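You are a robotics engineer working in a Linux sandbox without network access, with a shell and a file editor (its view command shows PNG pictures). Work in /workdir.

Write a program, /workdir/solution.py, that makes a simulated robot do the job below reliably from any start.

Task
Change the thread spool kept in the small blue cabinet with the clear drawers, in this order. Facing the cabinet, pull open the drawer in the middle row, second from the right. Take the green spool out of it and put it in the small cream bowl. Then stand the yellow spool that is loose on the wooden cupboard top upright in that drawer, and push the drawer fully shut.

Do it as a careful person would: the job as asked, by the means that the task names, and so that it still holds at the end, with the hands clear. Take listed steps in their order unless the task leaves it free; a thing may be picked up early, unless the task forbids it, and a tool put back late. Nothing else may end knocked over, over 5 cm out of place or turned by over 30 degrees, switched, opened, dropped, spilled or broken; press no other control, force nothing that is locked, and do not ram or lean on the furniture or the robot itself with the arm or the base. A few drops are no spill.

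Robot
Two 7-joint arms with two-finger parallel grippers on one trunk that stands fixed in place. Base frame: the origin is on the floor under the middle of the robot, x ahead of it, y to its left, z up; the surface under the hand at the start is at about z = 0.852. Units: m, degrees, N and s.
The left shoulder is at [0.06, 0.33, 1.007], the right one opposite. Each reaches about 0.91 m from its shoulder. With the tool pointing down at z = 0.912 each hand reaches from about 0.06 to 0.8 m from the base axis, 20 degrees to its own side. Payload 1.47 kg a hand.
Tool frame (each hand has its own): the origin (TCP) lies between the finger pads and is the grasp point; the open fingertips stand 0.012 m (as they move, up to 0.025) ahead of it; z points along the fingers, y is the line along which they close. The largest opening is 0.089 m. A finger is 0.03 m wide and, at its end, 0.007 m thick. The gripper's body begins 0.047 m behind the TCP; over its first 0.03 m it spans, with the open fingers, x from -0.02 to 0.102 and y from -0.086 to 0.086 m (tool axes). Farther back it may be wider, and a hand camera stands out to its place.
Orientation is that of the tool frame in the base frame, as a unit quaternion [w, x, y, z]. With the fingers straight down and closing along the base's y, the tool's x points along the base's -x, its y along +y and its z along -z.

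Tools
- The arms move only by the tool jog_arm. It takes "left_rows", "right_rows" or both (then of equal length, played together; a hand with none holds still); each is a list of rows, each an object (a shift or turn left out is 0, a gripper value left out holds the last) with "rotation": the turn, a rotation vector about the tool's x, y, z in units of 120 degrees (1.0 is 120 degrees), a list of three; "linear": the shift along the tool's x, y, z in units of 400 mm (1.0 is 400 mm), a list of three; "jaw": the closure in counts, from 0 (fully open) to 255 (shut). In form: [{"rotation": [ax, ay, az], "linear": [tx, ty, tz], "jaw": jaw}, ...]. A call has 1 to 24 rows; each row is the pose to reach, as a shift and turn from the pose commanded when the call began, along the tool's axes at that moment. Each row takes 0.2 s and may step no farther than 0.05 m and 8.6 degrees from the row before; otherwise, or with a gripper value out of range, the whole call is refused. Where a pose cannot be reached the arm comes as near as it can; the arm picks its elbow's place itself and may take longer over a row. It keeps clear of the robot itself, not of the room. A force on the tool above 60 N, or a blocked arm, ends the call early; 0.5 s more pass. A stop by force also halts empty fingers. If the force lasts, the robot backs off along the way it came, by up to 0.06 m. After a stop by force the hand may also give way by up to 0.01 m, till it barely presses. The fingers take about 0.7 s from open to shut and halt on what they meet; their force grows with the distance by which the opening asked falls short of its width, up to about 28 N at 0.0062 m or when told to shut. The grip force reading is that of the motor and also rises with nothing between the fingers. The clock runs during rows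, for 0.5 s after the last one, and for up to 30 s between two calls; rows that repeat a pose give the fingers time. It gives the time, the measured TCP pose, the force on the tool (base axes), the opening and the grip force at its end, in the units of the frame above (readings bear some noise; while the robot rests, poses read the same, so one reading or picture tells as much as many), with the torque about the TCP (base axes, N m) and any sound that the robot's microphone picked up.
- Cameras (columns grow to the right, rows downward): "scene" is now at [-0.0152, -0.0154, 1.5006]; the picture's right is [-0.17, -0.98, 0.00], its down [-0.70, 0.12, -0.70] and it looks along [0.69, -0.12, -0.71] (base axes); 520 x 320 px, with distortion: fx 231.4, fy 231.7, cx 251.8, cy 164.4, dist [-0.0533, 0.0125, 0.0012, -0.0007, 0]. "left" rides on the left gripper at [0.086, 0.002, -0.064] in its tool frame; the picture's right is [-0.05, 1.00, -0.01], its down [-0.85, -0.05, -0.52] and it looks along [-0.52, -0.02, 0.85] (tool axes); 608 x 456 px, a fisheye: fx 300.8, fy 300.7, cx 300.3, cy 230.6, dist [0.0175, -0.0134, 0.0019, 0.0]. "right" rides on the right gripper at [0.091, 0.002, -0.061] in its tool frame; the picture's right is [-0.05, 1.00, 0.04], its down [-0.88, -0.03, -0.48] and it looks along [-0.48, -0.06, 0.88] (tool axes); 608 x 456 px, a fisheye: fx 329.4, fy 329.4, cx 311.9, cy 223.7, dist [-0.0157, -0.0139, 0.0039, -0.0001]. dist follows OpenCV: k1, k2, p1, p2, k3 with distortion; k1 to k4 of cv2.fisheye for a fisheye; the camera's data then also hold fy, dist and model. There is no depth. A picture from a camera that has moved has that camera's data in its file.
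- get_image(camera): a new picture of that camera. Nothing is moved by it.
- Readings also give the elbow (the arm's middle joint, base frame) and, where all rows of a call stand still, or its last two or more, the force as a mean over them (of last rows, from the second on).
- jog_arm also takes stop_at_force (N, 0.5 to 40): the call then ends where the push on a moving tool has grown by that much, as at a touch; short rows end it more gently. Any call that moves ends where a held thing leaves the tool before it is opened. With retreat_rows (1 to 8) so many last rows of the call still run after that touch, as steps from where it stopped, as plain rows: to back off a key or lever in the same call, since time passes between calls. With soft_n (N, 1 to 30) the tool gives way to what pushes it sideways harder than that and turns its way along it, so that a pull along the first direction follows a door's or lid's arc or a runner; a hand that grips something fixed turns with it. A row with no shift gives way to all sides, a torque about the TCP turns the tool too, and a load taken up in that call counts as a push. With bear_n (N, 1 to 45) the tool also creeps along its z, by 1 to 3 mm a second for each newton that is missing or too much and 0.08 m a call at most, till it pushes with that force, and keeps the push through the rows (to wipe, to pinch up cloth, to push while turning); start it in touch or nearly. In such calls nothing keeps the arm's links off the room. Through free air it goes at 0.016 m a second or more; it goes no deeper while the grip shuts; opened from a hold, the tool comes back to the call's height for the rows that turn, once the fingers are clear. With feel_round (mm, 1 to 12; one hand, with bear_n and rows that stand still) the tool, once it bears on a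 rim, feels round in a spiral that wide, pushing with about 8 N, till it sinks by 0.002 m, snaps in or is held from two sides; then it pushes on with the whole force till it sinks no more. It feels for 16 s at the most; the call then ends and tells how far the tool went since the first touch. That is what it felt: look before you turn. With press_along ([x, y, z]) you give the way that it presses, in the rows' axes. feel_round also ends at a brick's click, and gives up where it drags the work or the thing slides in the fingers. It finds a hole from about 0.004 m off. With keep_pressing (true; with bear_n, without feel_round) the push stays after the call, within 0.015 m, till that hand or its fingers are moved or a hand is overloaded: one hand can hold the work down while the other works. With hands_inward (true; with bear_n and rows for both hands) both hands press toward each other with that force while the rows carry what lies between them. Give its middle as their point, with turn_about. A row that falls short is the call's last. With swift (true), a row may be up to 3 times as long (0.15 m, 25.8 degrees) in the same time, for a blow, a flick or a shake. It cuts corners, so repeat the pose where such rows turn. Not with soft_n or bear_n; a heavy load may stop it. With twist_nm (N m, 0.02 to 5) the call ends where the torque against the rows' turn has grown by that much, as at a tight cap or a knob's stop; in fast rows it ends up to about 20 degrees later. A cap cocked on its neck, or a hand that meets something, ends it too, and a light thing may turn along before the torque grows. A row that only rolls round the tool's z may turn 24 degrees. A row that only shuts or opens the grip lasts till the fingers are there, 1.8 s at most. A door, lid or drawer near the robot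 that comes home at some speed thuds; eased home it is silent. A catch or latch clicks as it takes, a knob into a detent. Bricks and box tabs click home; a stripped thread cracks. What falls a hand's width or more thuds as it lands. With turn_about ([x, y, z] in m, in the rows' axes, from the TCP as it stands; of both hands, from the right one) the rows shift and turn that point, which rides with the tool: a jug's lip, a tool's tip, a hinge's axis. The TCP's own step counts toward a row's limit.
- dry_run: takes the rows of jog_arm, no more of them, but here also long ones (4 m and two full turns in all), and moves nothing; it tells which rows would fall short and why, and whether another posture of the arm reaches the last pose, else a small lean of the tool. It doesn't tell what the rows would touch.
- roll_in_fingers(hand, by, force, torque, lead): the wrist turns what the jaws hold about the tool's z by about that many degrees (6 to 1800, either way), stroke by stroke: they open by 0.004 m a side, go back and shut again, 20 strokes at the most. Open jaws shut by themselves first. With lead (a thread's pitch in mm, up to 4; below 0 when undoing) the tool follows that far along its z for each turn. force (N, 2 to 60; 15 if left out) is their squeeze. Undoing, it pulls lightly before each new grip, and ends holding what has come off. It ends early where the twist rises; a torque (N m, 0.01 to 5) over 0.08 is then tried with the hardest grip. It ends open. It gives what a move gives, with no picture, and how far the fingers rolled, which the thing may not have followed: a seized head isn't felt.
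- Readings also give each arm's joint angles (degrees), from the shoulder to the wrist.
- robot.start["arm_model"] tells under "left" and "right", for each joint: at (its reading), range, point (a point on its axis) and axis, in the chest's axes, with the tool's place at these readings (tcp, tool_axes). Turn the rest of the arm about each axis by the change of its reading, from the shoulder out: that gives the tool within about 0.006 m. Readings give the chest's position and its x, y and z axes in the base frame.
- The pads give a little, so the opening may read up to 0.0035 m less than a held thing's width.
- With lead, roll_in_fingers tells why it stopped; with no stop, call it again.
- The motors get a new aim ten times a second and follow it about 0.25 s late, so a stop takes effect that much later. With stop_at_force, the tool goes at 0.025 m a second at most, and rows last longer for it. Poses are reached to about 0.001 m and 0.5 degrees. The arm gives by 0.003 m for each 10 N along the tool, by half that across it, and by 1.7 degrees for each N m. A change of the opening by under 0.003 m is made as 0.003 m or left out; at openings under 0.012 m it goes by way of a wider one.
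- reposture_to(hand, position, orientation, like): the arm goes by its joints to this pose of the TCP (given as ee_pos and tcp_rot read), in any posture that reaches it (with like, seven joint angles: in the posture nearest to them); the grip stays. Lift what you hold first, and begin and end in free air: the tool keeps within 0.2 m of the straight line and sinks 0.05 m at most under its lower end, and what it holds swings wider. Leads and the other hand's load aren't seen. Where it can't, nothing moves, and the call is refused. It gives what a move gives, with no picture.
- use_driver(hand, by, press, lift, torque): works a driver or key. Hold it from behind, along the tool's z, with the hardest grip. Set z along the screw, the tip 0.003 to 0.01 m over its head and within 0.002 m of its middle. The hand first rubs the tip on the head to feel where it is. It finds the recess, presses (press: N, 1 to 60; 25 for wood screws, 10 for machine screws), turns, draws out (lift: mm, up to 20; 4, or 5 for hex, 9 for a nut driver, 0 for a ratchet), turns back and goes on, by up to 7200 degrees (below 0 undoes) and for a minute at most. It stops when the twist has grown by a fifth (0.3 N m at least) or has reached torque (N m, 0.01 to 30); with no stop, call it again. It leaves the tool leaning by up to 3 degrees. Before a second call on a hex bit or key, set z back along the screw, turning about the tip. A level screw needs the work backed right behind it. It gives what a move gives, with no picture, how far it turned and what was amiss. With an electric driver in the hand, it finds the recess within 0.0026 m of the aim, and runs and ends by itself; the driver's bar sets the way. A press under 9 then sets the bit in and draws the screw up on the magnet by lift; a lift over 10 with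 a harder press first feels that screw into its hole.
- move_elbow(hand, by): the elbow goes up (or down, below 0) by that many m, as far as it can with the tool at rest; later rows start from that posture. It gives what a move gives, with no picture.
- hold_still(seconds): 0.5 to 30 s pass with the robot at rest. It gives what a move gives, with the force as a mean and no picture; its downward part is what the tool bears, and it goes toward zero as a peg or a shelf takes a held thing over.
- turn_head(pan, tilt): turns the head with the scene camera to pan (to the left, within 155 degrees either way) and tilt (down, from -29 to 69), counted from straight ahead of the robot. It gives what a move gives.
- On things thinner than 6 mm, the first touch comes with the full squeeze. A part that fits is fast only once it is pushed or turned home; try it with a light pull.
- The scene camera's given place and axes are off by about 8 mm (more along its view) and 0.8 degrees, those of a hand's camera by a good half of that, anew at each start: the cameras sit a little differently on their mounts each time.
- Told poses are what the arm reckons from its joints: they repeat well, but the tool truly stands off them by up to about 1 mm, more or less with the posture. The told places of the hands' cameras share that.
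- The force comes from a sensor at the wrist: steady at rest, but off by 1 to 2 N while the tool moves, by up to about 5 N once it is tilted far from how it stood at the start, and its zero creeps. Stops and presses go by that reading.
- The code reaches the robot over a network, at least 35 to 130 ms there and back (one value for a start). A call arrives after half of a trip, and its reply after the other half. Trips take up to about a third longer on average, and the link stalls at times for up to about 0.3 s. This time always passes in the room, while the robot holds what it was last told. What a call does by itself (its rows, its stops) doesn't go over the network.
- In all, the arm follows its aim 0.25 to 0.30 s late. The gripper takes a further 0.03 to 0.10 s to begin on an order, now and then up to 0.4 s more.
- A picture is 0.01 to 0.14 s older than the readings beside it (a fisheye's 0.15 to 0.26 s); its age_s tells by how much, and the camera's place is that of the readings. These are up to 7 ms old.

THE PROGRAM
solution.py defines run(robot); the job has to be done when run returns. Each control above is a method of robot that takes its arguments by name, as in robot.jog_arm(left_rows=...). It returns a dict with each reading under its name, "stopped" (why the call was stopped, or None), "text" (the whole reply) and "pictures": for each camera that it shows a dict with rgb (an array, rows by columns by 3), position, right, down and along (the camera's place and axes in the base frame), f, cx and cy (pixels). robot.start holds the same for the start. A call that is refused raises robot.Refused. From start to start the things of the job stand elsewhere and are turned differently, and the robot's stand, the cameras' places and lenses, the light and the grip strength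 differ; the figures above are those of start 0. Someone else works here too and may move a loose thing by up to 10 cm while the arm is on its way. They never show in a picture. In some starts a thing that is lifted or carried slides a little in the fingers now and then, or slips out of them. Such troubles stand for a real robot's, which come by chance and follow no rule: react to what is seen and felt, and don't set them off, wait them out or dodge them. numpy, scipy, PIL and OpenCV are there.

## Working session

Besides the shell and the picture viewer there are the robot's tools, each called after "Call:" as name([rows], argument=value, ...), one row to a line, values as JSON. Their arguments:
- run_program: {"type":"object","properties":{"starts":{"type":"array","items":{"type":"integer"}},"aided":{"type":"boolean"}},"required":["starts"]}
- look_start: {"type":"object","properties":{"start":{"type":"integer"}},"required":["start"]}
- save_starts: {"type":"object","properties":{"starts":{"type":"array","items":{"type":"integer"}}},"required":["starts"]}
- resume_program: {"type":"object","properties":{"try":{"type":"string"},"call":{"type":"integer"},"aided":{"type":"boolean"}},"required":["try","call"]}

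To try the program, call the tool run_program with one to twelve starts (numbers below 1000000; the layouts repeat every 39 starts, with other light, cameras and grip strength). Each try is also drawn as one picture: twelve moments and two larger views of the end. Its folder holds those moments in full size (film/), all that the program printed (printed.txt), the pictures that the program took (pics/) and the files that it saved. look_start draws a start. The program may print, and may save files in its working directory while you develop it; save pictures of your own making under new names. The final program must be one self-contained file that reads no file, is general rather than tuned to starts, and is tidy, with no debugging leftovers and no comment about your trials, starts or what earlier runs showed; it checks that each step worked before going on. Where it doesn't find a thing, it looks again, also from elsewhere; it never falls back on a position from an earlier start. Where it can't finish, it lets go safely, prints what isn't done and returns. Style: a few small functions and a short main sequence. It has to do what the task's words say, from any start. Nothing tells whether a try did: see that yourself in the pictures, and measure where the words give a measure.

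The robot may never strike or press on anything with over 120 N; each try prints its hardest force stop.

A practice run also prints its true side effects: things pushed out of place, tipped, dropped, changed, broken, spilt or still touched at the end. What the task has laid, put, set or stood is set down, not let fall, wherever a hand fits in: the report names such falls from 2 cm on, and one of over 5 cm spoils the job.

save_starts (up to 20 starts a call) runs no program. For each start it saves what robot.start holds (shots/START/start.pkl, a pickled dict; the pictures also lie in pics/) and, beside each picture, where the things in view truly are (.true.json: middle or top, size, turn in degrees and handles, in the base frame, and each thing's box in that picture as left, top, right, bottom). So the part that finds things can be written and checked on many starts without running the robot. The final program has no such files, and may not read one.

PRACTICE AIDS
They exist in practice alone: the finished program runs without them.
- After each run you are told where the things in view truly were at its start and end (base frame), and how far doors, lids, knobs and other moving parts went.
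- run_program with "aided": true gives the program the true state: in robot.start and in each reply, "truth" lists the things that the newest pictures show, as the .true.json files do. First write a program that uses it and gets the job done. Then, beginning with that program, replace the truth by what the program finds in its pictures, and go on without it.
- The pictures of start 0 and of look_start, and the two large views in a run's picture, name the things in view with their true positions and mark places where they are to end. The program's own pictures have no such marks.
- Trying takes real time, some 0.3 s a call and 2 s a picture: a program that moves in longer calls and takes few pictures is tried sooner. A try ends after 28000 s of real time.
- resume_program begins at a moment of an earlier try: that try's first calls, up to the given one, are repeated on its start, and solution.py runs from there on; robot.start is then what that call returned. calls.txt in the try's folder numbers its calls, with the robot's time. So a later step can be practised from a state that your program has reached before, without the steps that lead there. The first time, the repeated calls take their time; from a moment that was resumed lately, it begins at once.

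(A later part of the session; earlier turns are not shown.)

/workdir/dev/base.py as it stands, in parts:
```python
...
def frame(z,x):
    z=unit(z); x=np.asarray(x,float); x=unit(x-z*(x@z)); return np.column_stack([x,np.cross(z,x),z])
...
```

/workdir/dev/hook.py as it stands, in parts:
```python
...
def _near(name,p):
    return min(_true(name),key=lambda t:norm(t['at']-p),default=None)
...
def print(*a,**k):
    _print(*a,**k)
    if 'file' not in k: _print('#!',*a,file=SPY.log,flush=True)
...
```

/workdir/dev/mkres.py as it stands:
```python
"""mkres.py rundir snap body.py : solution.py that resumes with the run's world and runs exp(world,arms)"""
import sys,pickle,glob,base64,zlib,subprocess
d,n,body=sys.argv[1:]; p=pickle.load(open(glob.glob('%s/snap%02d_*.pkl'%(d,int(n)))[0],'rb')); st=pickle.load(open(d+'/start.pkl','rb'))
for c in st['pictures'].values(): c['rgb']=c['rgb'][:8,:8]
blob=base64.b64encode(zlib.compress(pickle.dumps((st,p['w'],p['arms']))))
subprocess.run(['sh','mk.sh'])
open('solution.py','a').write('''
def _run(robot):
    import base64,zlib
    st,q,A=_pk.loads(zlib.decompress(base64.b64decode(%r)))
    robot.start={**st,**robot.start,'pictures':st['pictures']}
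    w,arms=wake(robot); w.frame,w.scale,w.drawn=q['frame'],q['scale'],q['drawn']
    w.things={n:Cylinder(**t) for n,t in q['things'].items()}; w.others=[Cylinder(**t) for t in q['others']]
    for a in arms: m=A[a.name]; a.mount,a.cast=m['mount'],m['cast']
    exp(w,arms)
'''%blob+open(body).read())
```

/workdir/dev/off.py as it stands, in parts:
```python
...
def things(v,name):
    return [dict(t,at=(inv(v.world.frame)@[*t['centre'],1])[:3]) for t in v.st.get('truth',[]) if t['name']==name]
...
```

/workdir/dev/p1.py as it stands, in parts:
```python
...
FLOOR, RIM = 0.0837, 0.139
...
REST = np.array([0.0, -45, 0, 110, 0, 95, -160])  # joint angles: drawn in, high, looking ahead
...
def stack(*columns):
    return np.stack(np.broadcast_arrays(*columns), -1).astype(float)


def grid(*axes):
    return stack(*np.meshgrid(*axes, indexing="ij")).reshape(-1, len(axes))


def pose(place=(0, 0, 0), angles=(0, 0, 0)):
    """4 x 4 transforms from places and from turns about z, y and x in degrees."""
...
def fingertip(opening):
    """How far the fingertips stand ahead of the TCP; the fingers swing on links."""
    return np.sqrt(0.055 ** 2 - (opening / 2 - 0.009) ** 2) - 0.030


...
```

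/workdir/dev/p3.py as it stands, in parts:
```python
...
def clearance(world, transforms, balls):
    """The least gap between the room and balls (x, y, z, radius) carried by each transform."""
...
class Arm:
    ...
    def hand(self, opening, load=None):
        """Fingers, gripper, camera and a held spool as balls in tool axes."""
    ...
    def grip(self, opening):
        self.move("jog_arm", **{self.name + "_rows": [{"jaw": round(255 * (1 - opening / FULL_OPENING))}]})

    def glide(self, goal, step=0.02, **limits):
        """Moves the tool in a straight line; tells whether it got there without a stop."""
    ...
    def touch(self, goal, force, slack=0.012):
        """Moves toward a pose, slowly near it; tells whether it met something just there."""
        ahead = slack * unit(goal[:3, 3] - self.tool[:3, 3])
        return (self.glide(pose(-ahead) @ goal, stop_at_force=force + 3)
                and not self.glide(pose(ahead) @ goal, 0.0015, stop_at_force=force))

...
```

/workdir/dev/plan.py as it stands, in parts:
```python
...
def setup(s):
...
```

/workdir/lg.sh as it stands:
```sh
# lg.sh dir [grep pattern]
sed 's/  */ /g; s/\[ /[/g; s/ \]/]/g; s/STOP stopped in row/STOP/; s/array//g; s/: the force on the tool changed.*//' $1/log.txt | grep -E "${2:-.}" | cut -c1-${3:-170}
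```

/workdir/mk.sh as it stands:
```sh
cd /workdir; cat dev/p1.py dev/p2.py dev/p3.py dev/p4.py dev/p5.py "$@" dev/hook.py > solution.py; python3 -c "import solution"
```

```bash
cd /workdir; cat > /tmp/x1.py <<'E'
def exp(w,arms):
    a=arms[0]; sp=w.things['green']
    def at(): return _near('thread spool',sp.place)
    for op,roll in ((.026,4),(.002,0),(.026,12),(.026,0),(.026,-4)):
        a.glide(pose((0,0,.012))@a.tool); a.grip(op); p=at()['at']
        end=pose(p+(0,.007,.0235),(0,0,roll))@pose(angles=(0,35,180))@pose((-.015,op/2*(op>.01),-fingertip(op)))
        a.glide(pose((0,0,.012))@end); ok=a.touch(end,2,.006); T=a.tool; p=at()['at']
        a.glide(pose((0,-.012,-.0007))@T,.002,stop_at_force=12)
        print(op,roll,ok,(T-end)[2,3]*1000,(a.tool-T)[:3,3]*1000,w.frame[:3,:3].T@a.state['left_wrist_force'],(at()['at']-p)*1000,at()['tilt'])
E
python3 dev/mkres.py runs/016_start30 16 /tmp/x1.py
```

```text
(no output)
```

Call:
resume_program(try="016_start30", call=66, aided=true)

```text
start 30: the program ran to its end; ended at 143 s after 30 calls; force stops 0; side effects: thread spool is still touched; picture: runs/020_start30/film.png
truly, at the start (base frame, m): middle third trimmings cabinet drawer middle [0.689, 0.178, 0.921], slid to 0.0 (shut 0.0, open 0.128); thread spool middle [0.634, 0.145, 0.929], turned -83.0 degrees; small bowl middle [0.65, -0.07, 0.85], turned -82.0 degrees; thread spool middle [0.443, -0.347, 0.848], turned 136.0 degrees; button middle [0.633, 0.291, 0.977], turned -87.0 degrees; button middle [0.646, 0.142, 0.977], turned -100.0 degrees; button middle [0.661, 0.052, 0.977], turned -92.0 degrees; button middle [0.648, 0.103, 0.977], turned -45.0 degrees; button middle [0.681, 0.202, 0.977], turned -48.0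 degrees; button middle [0.675, 0.281, 0.977], turned -47.0 degrees; top third trimmings cabinet drawer middle [0.689, 0.178, 0.99], slid to 0.0 (shut 0.0, open 0.128); button middle [0.627, 0.396, 0.977], turned 93.0 degrees; top second trimmings cabinet drawer middle [0.683, 0.282, 0.99], slid to 0.0 (shut 0.0, open 0.128); top right trimmings cabinet drawer middle [0.695, 0.073, 0.99], slid to 0.0 (shut 0.0, open 0.128); button middle [0.667, 0.064, 0.908], turned -79.0 degrees; water bottle cap middle [0.682, -0.345, 1.021], turned -87.0 degrees
truly, at the end (base frame, m): middle third trimmings cabinet drawer middle [0.562, 0.17, 0.921], slid to 0.127 (shut 0.0, open 0.128); thread spool middle [0.505, 0.175, 0.929], turned -83.0 degrees; small bowl middle [0.65, -0.07, 0.85], turned -82.0 degrees; thread spool middle [0.443, -0.347, 0.848], turned 136.0 degrees; middle third trimmings cabinet drawer inside top [0.564, 0.171, 0.906], turned -87.0 degrees; button middle [0.648, 0.103, 0.977], turned -45.0 degrees; button middle [0.633, 0.291, 0.977], turned -87.0 degrees; button middle [0.681, 0.202, 0.977], turned -48.0 degrees; top third trimmings cabinet drawer middle [0.689, 0.178, 0.99], slid to 0.0 (shut 0.0, open 0.128); button middle [0.675, 0.281, 0.977], turned -47.0 degrees; thread spool middle [0.66, 0.182, 0.86], turned -87.0 degrees; top second trimmings cabinet drawer middle [0.683, 0.282, 0.99], slid to 0.0 (shut 0.0, open 0.128); button middle [0.661, 0.052, 0.977], turned -92.0 degrees; middle second trimmings cabinet drawer middle [0.683, 0.282, 0.921], slid to 0.0 (shut 0.0, open 0.128); button middle [0.667, 0.064, 0.908], turned -79.0 degrees; top right trimmings cabinet drawer middle [0.695, 0.073, 0.99], slid to 0.0 (shut 0.0, open 0.128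)
truly, parts that move: middle third trimmings cabinet drawer slides from 0 (shut) to 128 (open) mm: 0 at the start, 0 to 127 on the way, 127 at the end; top third trimmings cabinet drawer slides from 0 (shut) to 128 (open) mm: 0 at the start, 0 to 0 on the way, 0 at the end; top second trimmings cabinet drawer slides from 0 (shut) to 128 (open) mm: 0 at the start, 0 to 0 on the way, 0 at the end; top right trimmings cabinet drawer slides from 0 (shut) to 128 (open) mm: 0 at the start, 0 to 0 on the way, 0 at the end; middle right trimmings cabinet drawer slides from 0 (shut) to 128 (open) mm: 0 at the start, 0 to 0 on the way, 0 at the end; middle second trimmings cabinet drawer slides from 0 (shut) to 128 (open) mm: 0 at the start, 0 to 0 on the way, 0 at the end
0.026 4 True -1.1857533805231801 [  0.6 -12.1  -0.4] [-0.2  0.6  2.5] [ 0.5 -9.   0. ] 0
0.002 0 True -0.8033022281561109 [  0.5 -12.7  -0.4] [-0.3  0.   2.1] [-0.2 -4.   0. ] 0
0.026 12 True -1.5273742069466245 [ -0.4 -12.    0.5] [0.2 0.6 3.1] [ 0.6 -7.   1. ] 2
0.026 0 True -1.0631402932687883 [ -0.2 -12.1  -0.2] [-0.3  0.2  2.4] [ -0.5 -10.    0. ] 0
0.026 -4 True -0.7994216978703672 [  0.6 -12.6   0.1] [-0.2  1.   2.9] [ 0.6 -8.   0. ] 0
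cpu 0 calls 30
```

```bash
cd /workdir; cat > /tmp/x1.py <<'E'
def exp(w,arms):
    a=max(arms,key=lambda a:abs(a.joints-REST).max()); sp=w.things['green']
    def at(): return _near('thread spool',sp.place*(1,0,1))
    for op,b,press,step in ((26,7,.7,2),(2,7,.7,2),(2,10,.7,2),(2,7,2,2),(2,7,0,2),(2,7,.7,5),(26,7,2,2),(26,7,0,2),(26,7,.7,5),(26,4,.7,2),(26,7,.7,2),(26,7,.7,.8)):
        op/=1000; a.glide(pose((0,0,.012))@a.tool); a.grip(op); p=at()['at']; s=np.sign(p[1])
        end=pose(p+(0,s*b/1000,.0235))@pose(angles=(0,35,180))@pose((-.015,s*op/2*(op>.01),-fingertip(op)))
        a.glide(pose((0,0,.012))@end); ok=a.touch(end,2,.006); T=a.tool; p=at()['at']
        a.glide(pose((0,-s*.018,-press/1000))@T,step/1000,stop_at_force=12)
        print(op,b,press,step,(a.tool-T)[1:3,3]*1000,(w.frame[:3,:3].T@a.state['left_wrist_force'])[1:],(at()['at']-p)[1:]*1000,at()['tilt'])
E
python3 dev/mkres.py runs/016_start30 16 /tmp/x1.py; sh lg.sh runs/015_start5 'SNAP 1[3-6]|jog . 2 |see green' 100 | head -7
```

```text
53 SNAP 13 left
# see green 1 q [3 56 4 3 82 56 56 65] [34.8 -24.6 97.2 14.1 43.1] True err [-1.2 2.1 0.7 1.1 1.1] 0
56 SNAP 14 left
# see green 1 q [32 41 61 61 78 43 49 49] [34.8 -25.6 97.2 14.1 43.1] True err [-1.1 1.1 0.7 1.1 1.1
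61 88.3 jog l 2 [35.3 -31.4 146.] [0 35] F [-0.9 -0.6 -0.2] op 1.2 q[10 -3 2 141 -50 12 -115] STOP 1
68 SNAP 15 left
72 SNAP 16 left
```

Call:
resume_program(try="016_start30", call=66, aided=true)

```text
start 30: the program ran to its end; ended at 202 s after 72 calls; force stops 0; side effects: thread spool is still touched; picture: runs/021_start30/film.png
truly, at the start (base frame, m): middle third trimmings cabinet drawer middle [0.689, 0.178, 0.921], slid to 0.0 (shut 0.0, open 0.128); thread spool middle [0.634, 0.145, 0.929], turned -83.0 degrees; small bowl middle [0.65, -0.07, 0.85], turned -82.0 degrees; thread spool middle [0.443, -0.347, 0.848], turned 136.0 degrees; button middle [0.633, 0.291, 0.977], turned -87.0 degrees; button middle [0.646, 0.142, 0.977], turned -100.0 degrees; button middle [0.661, 0.052, 0.977], turned -92.0 degrees; button middle [0.648, 0.103, 0.977], turned -45.0 degrees; button middle [0.681, 0.202, 0.977], turned -48.0 degrees; button middle [0.675, 0.281, 0.977], turned -47.0 degrees; top third trimmings cabinet drawer middle [0.689, 0.178, 0.99], slid to 0.0 (shut 0.0, open 0.128); button middle [0.627, 0.396, 0.977], turned 93.0 degrees; top second trimmings cabinet drawer middle [0.683, 0.282, 0.99], slid to 0.0 (shut 0.0, open 0.128); top right trimmings cabinet drawer middle [0.695, 0.073, 0.99], slid to 0.0 (shut 0.0, open 0.128); button middle [0.667, 0.064, 0.908], turned -79.0 degrees; water bottle cap middle [0.682, -0.345, 1.021], turned -87.0 degrees
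truly, at the end (base frame, m): middle third trimmings cabinet drawer middle [0.564, 0.171, 0.921], slid to 0.1255 (shut 0.0, open 0.128); thread spool middle [0.507, 0.172, 0.931], turned -79.0 degrees; small bowl middle [0.65, -0.07, 0.85], turned -82.0 degrees; thread spool middle [0.443, -0.347, 0.848], turned 136.0 degrees; middle third trimmings cabinet drawer inside top [0.565, 0.171, 0.906], turned -87.0 degrees; button middle [0.648, 0.103, 0.977], turned -45.0 degrees; button middle [0.681, 0.202, 0.977], turned -48.0 degrees; top third trimmings cabinet drawer middle [0.689, 0.178, 0.99], slid to 0.0 (shut 0.0, open 0.128); button middle [0.661, 0.052, 0.977], turned -92.0 degrees; button middle [0.633, 0.291, 0.977], turned -87.0 degrees; button middle [0.667, 0.064, 0.908], turned -79.0 degrees; thread spool middle [0.66, 0.182, 0.86], turned -87.0 degrees; top right trimmings cabinet drawer middle [0.695, 0.073, 0.99], slid to 0.0 (shut 0.0, open 0.128); button middle [0.693, 0.097, 0.908], turned -47.0 degrees; button middle [0.675, 0.281, 0.977], turned -47.0 degrees; middle right trimmings cabinet drawer middle [0.695, 0.073, 0.921], slid to 0.0 (shut 0.0, open 0.128)
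truly, parts that move: middle third trimmings cabinet drawer slides from 0 (shut) to 128 (open) mm: 0 at the start, 0 to 126 on the way, 125.5 at the end; top third trimmings cabinet drawer slides from 0 (shut) to 128 (open) mm: 0 at the start, 0 to 0 on the way, 0 at the end; top second trimmings cabinet drawer slides from 0 (shut) to 128 (open) mm: 0 at the start, 0 to 0 on the way, 0 at the end; top right trimmings cabinet drawer slides from 0 (shut) to 128 (open) mm: 0 at the start, 0 to 0 on the way, 0 at the end; middle right trimmings cabinet drawer slides from 0 (shut) to 128 (open) mm: 0 at the start, 0 to 0 on the way, 0 at the end; middle second trimmings cabinet drawer slides from 0 (shut) to 128 (open) mm: 0 at the start, 0 to 0 on the way, 0 at the end
0.026 7 0.7 2 [-17.2  -0.3] [0.8 2.7] [-13.   0.] 0
0.002 7 0.7 2 [-17.8   0.3] [0.2 2.6] [-1.  1.] 2
0.002 10 0.7 2 [-18.3  -0.2] [-0.1  2.8] [-8.  0.] 0
0.002 7 2 2 [-17.5   0.4] [1.4 4.5] [-7.  1.] 3
0.002 7 0 2 [17.3  0.1] [-0.3  0.3] [8. 0.] 0
0.002 7 0.7 5 [-18.2   0.4] [0.3 2.9] [-3.  1.] 3
0.026 7 2 2 [-17.7  -0.3] [1.4 4.2] [-17.   0.] 0
0.026 7 0 2 [18.7  0. ] [-0.5  0.4] [7. 0.] 0
0.026 7 0.7 5 [18.7  0.2] [-1.2  2.8] [11.  0.] 0
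0.026 4 0.7 2 [-18.2   1.9] [0.5 4.4] [-8.  2.] 10
0.026 7 0.7 2 [-18.6   0.1] [0.6 2.9] [-12.   0.] 0
0.026 7 0.7 0.8 [18.3  2.2] [-1.7  5.7] [4. 2.] 10
cpu 0 calls 72
```

```bash
cd /workdir; cat > /tmp/x1.py <<'E'
def exp(w,arms):
    a=max(arms,key=lambda a:abs(a.joints-REST).max()); sp=w.things['green']
    def at(): return _near('thread spool',sp.place*(1,0,1))
    for op,b,press,step in ((40,10,1.5,3),(40,10,1.5,3),(40,10,.7,5),(40,12,1.5,3),(40,8,1.5,3),(40,10,3,5),(40,10,1.5,1.5),(40,15,1.5,3),(-30,5,1.5,3)):
        op/=1000; a.glide(pose((0.005,0,.015))@a.tool); a.grip(abs(op)); t=at(); p=t['at']; s=np.sign(p[1])
        end=pose(p+(0,s*b/1000,t['size'][2]/2))@pose(angles=(0,35,180))@pose((-.015,-s*op/2,-fingertip(abs(op))))
        a.glide(pose((0,0,.012))@end); ok=a.touch(end,2,.006); T=a.tool; p=at()['at']
        a.glide(pose((0,-s*.018,-press/1000))@T,step/1000,stop_at_force=12)
        print(op,b,press,step,(a.tool-T)[1:3,3]*1000,(w.frame[:3,:3].T@a.state['left_wrist_force'])[1:],(at()['at']-p)*1000,at()['tilt'])
    print(t['size'])
E
python3 dev/mkres.py runs/015_start5 15 /tmp/x1.py
```

```text
(no output)
```

Call:
resume_program(try="015_start5", call=61, aided=true)

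```text
start 5: the program ran to its end; ended at 154 s after 51 calls; force stops 3, the hardest at 82 N; side effects: thread spool is still touched; picture: runs/022_start5/film.png
truly, at the start (base frame, m): middle third trimmings cabinet drawer middle [0.655, 0.179, 0.858], slid to 0.0 (shut 0.0, open 0.12); small bowl middle [0.54, -0.052, 0.79], turned 89.0 degrees; thread spool middle [0.548, -0.296, 0.789], turned 68.0 degrees; dial middle [0.516, -0.203, 0.814], turned to 0.0 degrees (shut 0.0, open 355.0); button middle [0.6, 0.285, 0.91], turned -86.0 degrees; drying timer middle [0.516, -0.203, 0.785], turned -86.0 degrees; water bottle cap middle [0.659, -0.311, 0.941], turned -86.0 degrees; button middle [0.64, 0.202, 0.91], turned 12.0 degrees; button middle [0.633, 0.157, 0.91], turned -105.0 degrees; top second trimmings cabinet drawer middle [0.647, 0.277, 0.923], slid to 0.0 (shut 0.0, open 0.12); button middle [0.592, 0.382, 0.91], turned -86.0 degrees; top third trimmings cabinet drawer middle [0.655, 0.179, 0.923], slid to 0.0 (shut 0.0, open 0.12); button middle [0.654, 0.255, 0.91], turned 79.0 degrees; button middle [0.613, 0.07, 0.91], turned -65.0 degrees; button middle [0.644, 0.101, 0.91], turned 10.0 degrees; button middle [0.668, 0.162, 0.91], turned -57.0 degrees
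truly, at the end (base frame, m): middle third trimmings cabinet drawer middle [0.536, 0.17, 0.858], slid to 0.1194 (shut 0.0, open 0.12); thread spool middle [0.545, 0.196, 0.865], turned 50.0 degrees; small bowl middle [0.54, -0.052, 0.79], turned 89.0 degrees; thread spool middle [0.547, -0.289, 0.792], turned 67.0 degrees; middle third trimmings cabinet drawer inside top [0.537, 0.17, 0.844], turned -86.0 degrees; dial middle [0.516, -0.203, 0.814], turned to 0.0 degrees (shut 0.0, open 355.0); drying timer middle [0.516, -0.203, 0.785], turned -86.0 degrees; water bottle middle [0.659, -0.311, 0.857], turned -86.0 degrees; water bottle cap middle [0.659, -0.311, 0.941], turned -86.0 degrees; button middle [0.628, 0.068, 0.846], turned -110.0 degrees; button middle [0.62, 0.074, 0.781], turned -84.0 degrees; middle right trimmings cabinet drawer middle [0.662, 0.081, 0.858], slid to 0.0 (shut 0.0, open 0.12); bottom right trimmings cabinet drawer middle [0.662, 0.081, 0.793], slid to 0.0 (shut 0.0, open 0.12); top right trimmings cabinet drawer middle [0.662, 0.081, 0.923], slid to 0.0 (shut 0.0, open 0.12); button middle [0.625, 0.099, 0.781], turned -1.0 degrees; button middle [0.644, 0.101, 0.91], turned 10.0 degrees
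truly, parts that move: middle third trimmings cabinet drawer slides from 0 (shut) to 120 (open) mm: 0 at the start, 0 to 119.9 on the way, 119.4 at the end; dial turns from 0 (shut) to 355 (open) degrees: 0 at the start, 0 to 0 on the way, 0 at the end; top second trimmings cabinet drawer slides from 0 (shut) to 120 (open) mm: 0 at the start, 0 to 0 on the way, -0 at the end; top third trimmings cabinet drawer slides from 0 (shut) to 120 (open) mm: 0 at the start, 0 to 0 on the way, -0 at the end; top left trimmings cabinet drawer slides from 0 (shut) to 120 (open) mm: 0 at the start, 0 to 0 on the way, 0 at the end; middle left trimmings cabinet drawer slides from 0 (shut) to 120 (open) mm: 0 at the start, 0 to 0 on the way, 0 at the end; top right trimmings cabinet drawer slides from 0 (shut) to 120 (open) mm: 0 at the start, 0 to 0 on the way, 0 at the end; middle right trimmings cabinet drawer slides from 0 (shut) to 120 (open) mm: 0 at the start, 0 to 0 on the way, 0 at the end
0.04 10 1.5 3 [ 7.6 -0.2] [-2.9 -1.5] [0. 0. 0.] 0
0.04 10 1.5 3 [17.4 -1.6] [-2.7 -0.1] [0. 0. 0.] 0
0.04 10 0.7 5 [6.3 1.5] [ 7.  -4.5] [113.4 472.  -11. ] 0
0.04 12 1.5 3 [-18.2  -2.4] [-0.9 -0.7] [0. 0. 0.] 0
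0.04 8 1.5 3 [-17.8  -1.2] [-0.6 -0.2] [0. 0. 0.] 0
0.04 10 3 5 [-16.9  -2.9] [-0.6  0. ] [0. 0. 0.] 0
0.04 10 1.5 1.5 [-18.3  -0.8] [-0.9 -0.3] [0. 0. 0.] 0
0.04 15 1.5 3 [-17.6  -1.3] [-0.9 -0.7] [0. 0. 0.] 0
-0.03 5 1.5 3 [-16.5   3.6] [0.4 5.7] [ 0.4 -8.1  3. ] 18
[0.026, 0.026, 0.042]
cpu 0 calls 51
```

```bash
cd /workdir; sh lg.sh runs/022_start5 . 150 | head -18
```

```text
1 89.1 jog l [41. -30.9 160.7] [0 35] F [-1.2 -0.2 0.] op 1.5 q[11 -6 2 142 -45 14 -119] 
2 90.2 jog l j140 [41. -30.8 160.8] [0 35] F [-1.2 -0.4 -0.5] op 40.5 q[11 -6 2 142 -45 14 -119] 
3 91.5 jog l [24.6 -30.5 147.3] [0 35] F [5.7 1.6 1.8] op 45.6 q[10 -1 2 139 -52 13 -114] STOP 4 (left hand): the force on the tool passed its limit a
4 92.5 jog l 5 [24.7 -30.9 146.3] [0 35] F [1.8 -0.2 0.8] op 47.3 q[10 -1 2 139 -52 13 -114] STOP 1 (left hand)
5 94.6 jog l 12 [24.8 -23.3 146.1] [0 36] F [0.6 -2.9 -1.5] op 44.9 q[10 -1 3 138 -53 13 -112] STOP 7 (left hand)
#! 0.04 10 1.5 3 [7.6 -0.2] [-2.9 -1.5] [0. 0. 0.] 0
6 95.4 jog l [28.9 -21.1 161.4] [0 35] F [-0.7 -0.4 -0.8] op 46.4 q[11 -3 3 139 -47 15 -117] 
7 96.4 jog l j140 [29. -20.9 161.5] [0 35] F [-0.8 -0.4 -0.4] op 40.5 q[11 -3 3 139 -47 15 -117] 
8 97.7 jog l [25.2 -17.8 154.1] [-1 36] F [2.9 2.9 -0.2] op 41.1 q[11 -1 3 138 -52 14 -113] STOP 4 (left hand): the force on the tool passed its limit
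9 98.7 jog l 5 [25.6 -20.3 154.9] [-1 36] F [-0.3 -0.6 0.1] op 39.9 q[11 -2 3 138 -51 14 -114] STOP 1 (left hand)
10 100.7 jog l 12 [25.5 -2.8 153.3] [-1 36] F [1.8 -2.7 -0.1] op 40.5 q[12 0 4 137 -52 16 -111] 
#! 0.04 10 1.5 3 [17.4 -1.6] [-2.7 -0.1] [0. 0. 0.] 0
11 101.4 jog l [30.6 -2.1 163.3] [-1 35] F [0.2 -1. -9.4] op 39.6 q[13 -2 5 137 -47 17 -116] 
12 102.2 jog l j140 [30.4 -2.1 163.5] [-1 35] F [1.4 -0.5 -11.8] op 39.6 q[12 -2 5 137 -47 17 -115] 
13 103.5 jog l [20.2 -1.7 149.] [-2 37] F [4.9 2.8 -14.4] op 53.2 q[11 0 4 137 -56 12 -109] STOP 4 (left hand): the force on the tool passed its limit
14 104.5 jog l 5 [25.5 0.7 156.1] [-1 37] F [5.7 4.6 -3.9] op 43.2 q[11 -1 4 137 -54 13 -110] STOP 1 (left hand)
15 105.7 jog l 12 [26.2 7. 157.6] [-1 37] F [5. 7. -4.5] op 39.3 q[12 -1 5 137 -54 14 -109] STOP 4 (left hand)
#! 0.04 10 0.7 5 [6.3 1.5] [7. -4.5] [113.4 472. -11.] 0
```

```bash
cd /workdir; cat > /tmp/x1.py <<'E'
def exp(w,arms):
    a=max(arms,key=lambda a:abs(a.joints-REST).max()); sp=w.things['green']; home=pose((.075,0,.2),(0,25,180))
    def at():
        a.glide(pose((0.01,0,.025))@a.tool); a.glide(home)
        t=_near('thread spool',sp.place*(1,0,1)); assert .09<t['at'][2]<.11,t['at']; return t
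    t=at()
    for op,b,press,step in ((40,10,1.5,3),(40,10,1.5,3),(40,10,.7,5),(40,12,1.5,3),(40,10,3,5),(40,10,1.5,1.5),(40,15,1.5,3),(40,8,1.5,3)):
        op/=1000; a.grip(abs(op)); p=t['at']; s=np.sign(p[1])
        end=pose(p+(0,s*b/1000,t['size'][2]/2))@pose(angles=(0,35,180))@pose((-.015,-s*op/2,-fingertip(abs(op))))
        assert a.glide(pose((0,0,.02))@end,stop_at_force=10); ok=a.touch(end,2,.006); T=a.tool
        a.glide(pose((0,-s*.018,-press/1000))@T,step/1000,stop_at_force=12)
        print(op,b,press,step,(a.tool-T)[1:3,3]*1000,(w.frame[:3,:3].T@a.state['left_wrist_force'])[1:],end=' '); t=at(); print((t['at']-p)*1000,t['tilt'])
E
python3 dev/mkres.py runs/015_start5 14 /tmp/x1.py
```

```text
(no output)
```

Call:
resume_program(try="015_start5", call=61, aided=true)

```text
start 5: the program ran to its end; ended at 184 s after 58 calls; force stops 0; side effects: none; picture: runs/023_start5/film.png
truly, at the start (base frame, m): middle third trimmings cabinet drawer middle [0.655, 0.179, 0.858], slid to 0.0 (shut 0.0, open 0.12); small bowl middle [0.54, -0.052, 0.79], turned 89.0 degrees; thread spool middle [0.548, -0.296, 0.789], turned 68.0 degrees; dial middle [0.516, -0.203, 0.814], turned to 0.0 degrees (shut 0.0, open 355.0); button middle [0.6, 0.285, 0.91], turned -86.0 degrees; drying timer middle [0.516, -0.203, 0.785], turned -86.0 degrees; water bottle cap middle [0.659, -0.311, 0.941], turned -86.0 degrees; button middle [0.64, 0.202, 0.91], turned 12.0 degrees; button middle [0.633, 0.157, 0.91], turned -105.0 degrees; top second trimmings cabinet drawer middle [0.647, 0.277, 0.923], slid to 0.0 (shut 0.0, open 0.12); button middle [0.592, 0.382, 0.91], turned -86.0 degrees; top third trimmings cabinet drawer middle [0.655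, 0.179, 0.923], slid to 0.0 (shut 0.0, open 0.12); button middle [0.654, 0.255, 0.91], turned 79.0 degrees; button middle [0.613, 0.07, 0.91], turned -65.0 degrees; button middle [0.644, 0.101, 0.91], turned 10.0 degrees; button middle [0.668, 0.162, 0.91], turned -57.0 degrees
truly, at the end (base frame, m): middle third trimmings cabinet drawer middle [0.541, 0.17, 0.858], slid to 0.1144 (shut 0.0, open 0.12); thread spool middle [0.541, 0.191, 0.865], turned 101.0 degrees; small bowl middle [0.54, -0.052, 0.79], turned 89.0 degrees; thread spool middle [0.548, -0.296, 0.789], turned 68.0 degrees; middle third trimmings cabinet drawer inside top [0.542, 0.17, 0.844], turned -86.0 degrees; button middle [0.633, 0.157, 0.91], turned -105.0 degrees; button middle [0.64, 0.202, 0.91], turned 12.0 degrees; top third trimmings cabinet drawer middle [0.655, 0.179, 0.923], slid to 0.0 (shut 0.0, open 0.12); button middle [0.613, 0.07, 0.91], turned -65.0 degrees; button middle [0.6, 0.285, 0.91], turned -86.0 degrees; button middle [0.644, 0.101, 0.91], turned 10.0 degrees; button middle [0.668, 0.162, 0.91], turned -57.0 degrees; button middle [0.654, 0.255, 0.91], turned 79.0 degrees; top right trimmings cabinet drawer middle [0.662, 0.081, 0.923], slid to 0.0 (shut 0.0, open 0.12); top second trimmings cabinet drawer middle [0.647, 0.277, 0.923], slid to 0.0 (shut 0.0, open 0.12); button middle [0.628, 0.068, 0.846], turned -110.0 degrees
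truly, parts that move: middle third trimmings cabinet drawer slides from 0 (shut) to 120 (open) mm: 0 at the start, 0 to 119.1 on the way, 114.4 at the end; dial turns from 0 (shut) to 355 (open) degrees: 0 at the start, 0 to 0 on the way, 0 at the end; top second trimmings cabinet drawer slides from 0 (shut) to 120 (open) mm: 0 at the start, 0 to 0 on the way, 0 at the end; top third trimmings cabinet drawer slides from 0 (shut) to 120 (open) mm: 0 at the start, 0 to 0 on the way, 0 at the end; middle second trimmings cabinet drawer slides from 0 (shut) to 120 (open) mm: 0 at the start, 0 to 0 on the way, 0 at the end; top right trimmings cabinet drawer slides from 0 (shut) to 120 (open) mm: 0 at the start, 0 to 0 on the way, 0 at the end
0.04 10 1.5 3 [18.9  0.6] [-1.3  3.1] [1.1 0.9 0. ] 0
0.04 10 1.5 3 [17.8  0.1] [-1.2  3. ] [ 1.  -0.1  0. ] 0
0.04 10 0.7 5 [18.8  1.4] [-1.4  3.4] [0.1 1.  0. ] 0
0.04 12 1.5 3 [18.8  0.8] [-1.7  2.5] [1.1 0.9 0. ] 0
0.04 10 3 5 [17.7 -1.2] [-2.   3.3] [0. 0. 0.] 0
0.04 10 1.5 1.5 [18.6  0.7] [-1.4  2.9] [ 1.  -0.1  0. ] 0
0.04 15 1.5 3 [18.7  0.1] [-1.7  2.4] [0.1 2.  0. ] 0
0.04 8 1.5 3 [18.1  1.4] [-1.2  3. ] [ 1.  -0.1  0. ] 0
cpu 0 calls 58
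```

```bash
cd /workdir; cat > /tmp/g2.py <<'E'
exec(open('/workdir/dev/plan.py').read())
np.set_printoptions(precision=1)
for s in (11,30):
  w,arms,now=setup(s); k=w.scale; w.things={}; w.others=[]; r,h=.0157*k,.047*k; hand=arms[0].hand(2*r+.003)
  for x,y in ((16,26),(24,30),(32,30),(45,30),(60,30),(80,30),(95,30),(104,30),(110,24),(111,29)):
    out=[]
    for over in (.002,.004,.006):
        G=grid(np.arange(-150,-19,5),np.arange(0,71,5),np.arange(0.022,h-.003,.003),[0,180]); yaw,pitch,z,fl=G.T
        E=pose(stack(x/1000*k,y/1000*k,FLOOR*k+z),stack(yaw,0,0))@pose((-over,0,0),stack(0,pitch,180))@pose((0.015,0,-fingertip(2*r)),stack(fl,0,0))
        g=clearance(w,E,hand); i=g.argmax(); out.append('%4d %2d %2d %3d gap%4.1f n%-4d'%(*G[i]*(1,1,1000,1),g[i]*1000,(g>.002).sum()))
    print(s,'%3d'%x,y,*out,sep=' | ')
E
python3 /tmp/g2.py
```

```text
11 |  16 | 26 |  -45 50 36   0 gap 2.1 n2    |  -45 50 36   0 gap 1.3 n0    |  -45 50 33   0 gap-0.1 n0   
11 |  24 | 30 |  -50 45 30   0 gap 0.5 n0    |  -50 45 27   0 gap-1.0 n0    |  -55 55 36   0 gap-1.3 n0   
11 |  32 | 30 |  -55 45 30   0 gap 2.0 n0    |  -55 45 30   0 gap 0.3 n0    |  -60 55 36   0 gap-1.1 n0   
11 |  45 | 30 |  -60 45 33   0 gap 3.5 n16   |  -65 50 36   0 gap 2.4 n2    |  -65 50 33   0 gap 1.4 n0   
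11 |  60 | 30 |  -70 45 33   0 gap 5.8 n92   |  -70 45 33   0 gap 4.7 n52   |  -75 50 33   0 gap 3.7 n24  
11 |  80 | 30 |  -70 25 36   0 gap 6.3 n314  |  -75 40 36   0 gap 6.3 n226  |  -80 45 36   0 gap 4.4 n144 
11 |  95 | 30 | -110  5 36   0 gap 5.5 n110  | -105  5 36   0 gap 3.8 n85   | -105 10 36   0 gap 3.4 n62  
11 | 104 | 30 | -120 20 22 180 gap 2.3 n1    | -120 20 22 180 gap 1.3 n0    | -120 25 22   0 gap-0.3 n0   
11 | 110 | 24 | -145 20 30 180 gap 1.8 n0    | -145 20 24 180 gap 0.6 n0    | -145 20 22 180 gap-0.5 n0   
11 | 111 | 29 | -135 25 30 180 gap-0.4 n0    | -135 25 27 180 gap-1.8 n0    | -135 30 36 180 gap-3.1 n0   
30 |  16 | 26 |  -40 45 36 180 gap 2.2 n4    |  -45 50 39   0 gap 2.1 n1    |  -45 45 30   0 gap 0.7 n0   
30 |  24 | 30 |  -50 45 33   0 gap 1.1 n0    |  -55 50 36   0 gap-0.1 n0    |  -55 55 39   0 gap-0.7 n0   
30 |  32 | 30 |  -55 45 33   0 gap 2.7 n12   |  -55 45 30   0 gap 1.0 n0    |  -60 50 36   0 gap-0.2 n0   
30 |  45 | 30 |  -65 45 36   0 gap 4.9 n96   |  -65 45 33   0 gap 4.1 n48   |  -65 45 30   0 gap 2.3 n18  
30 |  60 | 30 |  -70 45 39   0 gap 7.6 n260  |  -75 45 36   0 gap 6.8 n182  |  -75 45 36   0 gap 5.5 n118 
30 |  80 | 30 |  -75 35 39   0 gap 9.3 n575  |  -80 35 36   0 gap 8.1 n472  |  -85 40 36   0 gap 7.2 n352 
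30 |  95 | 30 | -110 10 22   0 gap 6.8 n578  | -105 35 30   0 gap 6.3 n558  | -105 40 36   0 gap 5.5 n523 
30 | 104 | 30 | -120 30 22 180 gap 3.4 n86   | -120 35 30 180 gap 2.4 n38   | -120 35 24 180 gap 0.7 n0   
30 | 110 | 24 | -145 20 33 180 gap 2.7 n45   | -145 20 30 180 gap 1.5 n0    | -145 25 39 180 gap 0.4 n0   
30 | 111 | 29 | -135 25 22 180 gap 0.1 n0    | -135 30 36 180 gap-1.2 n0    | -135 30 30 180 gap-2.6 n0   
```

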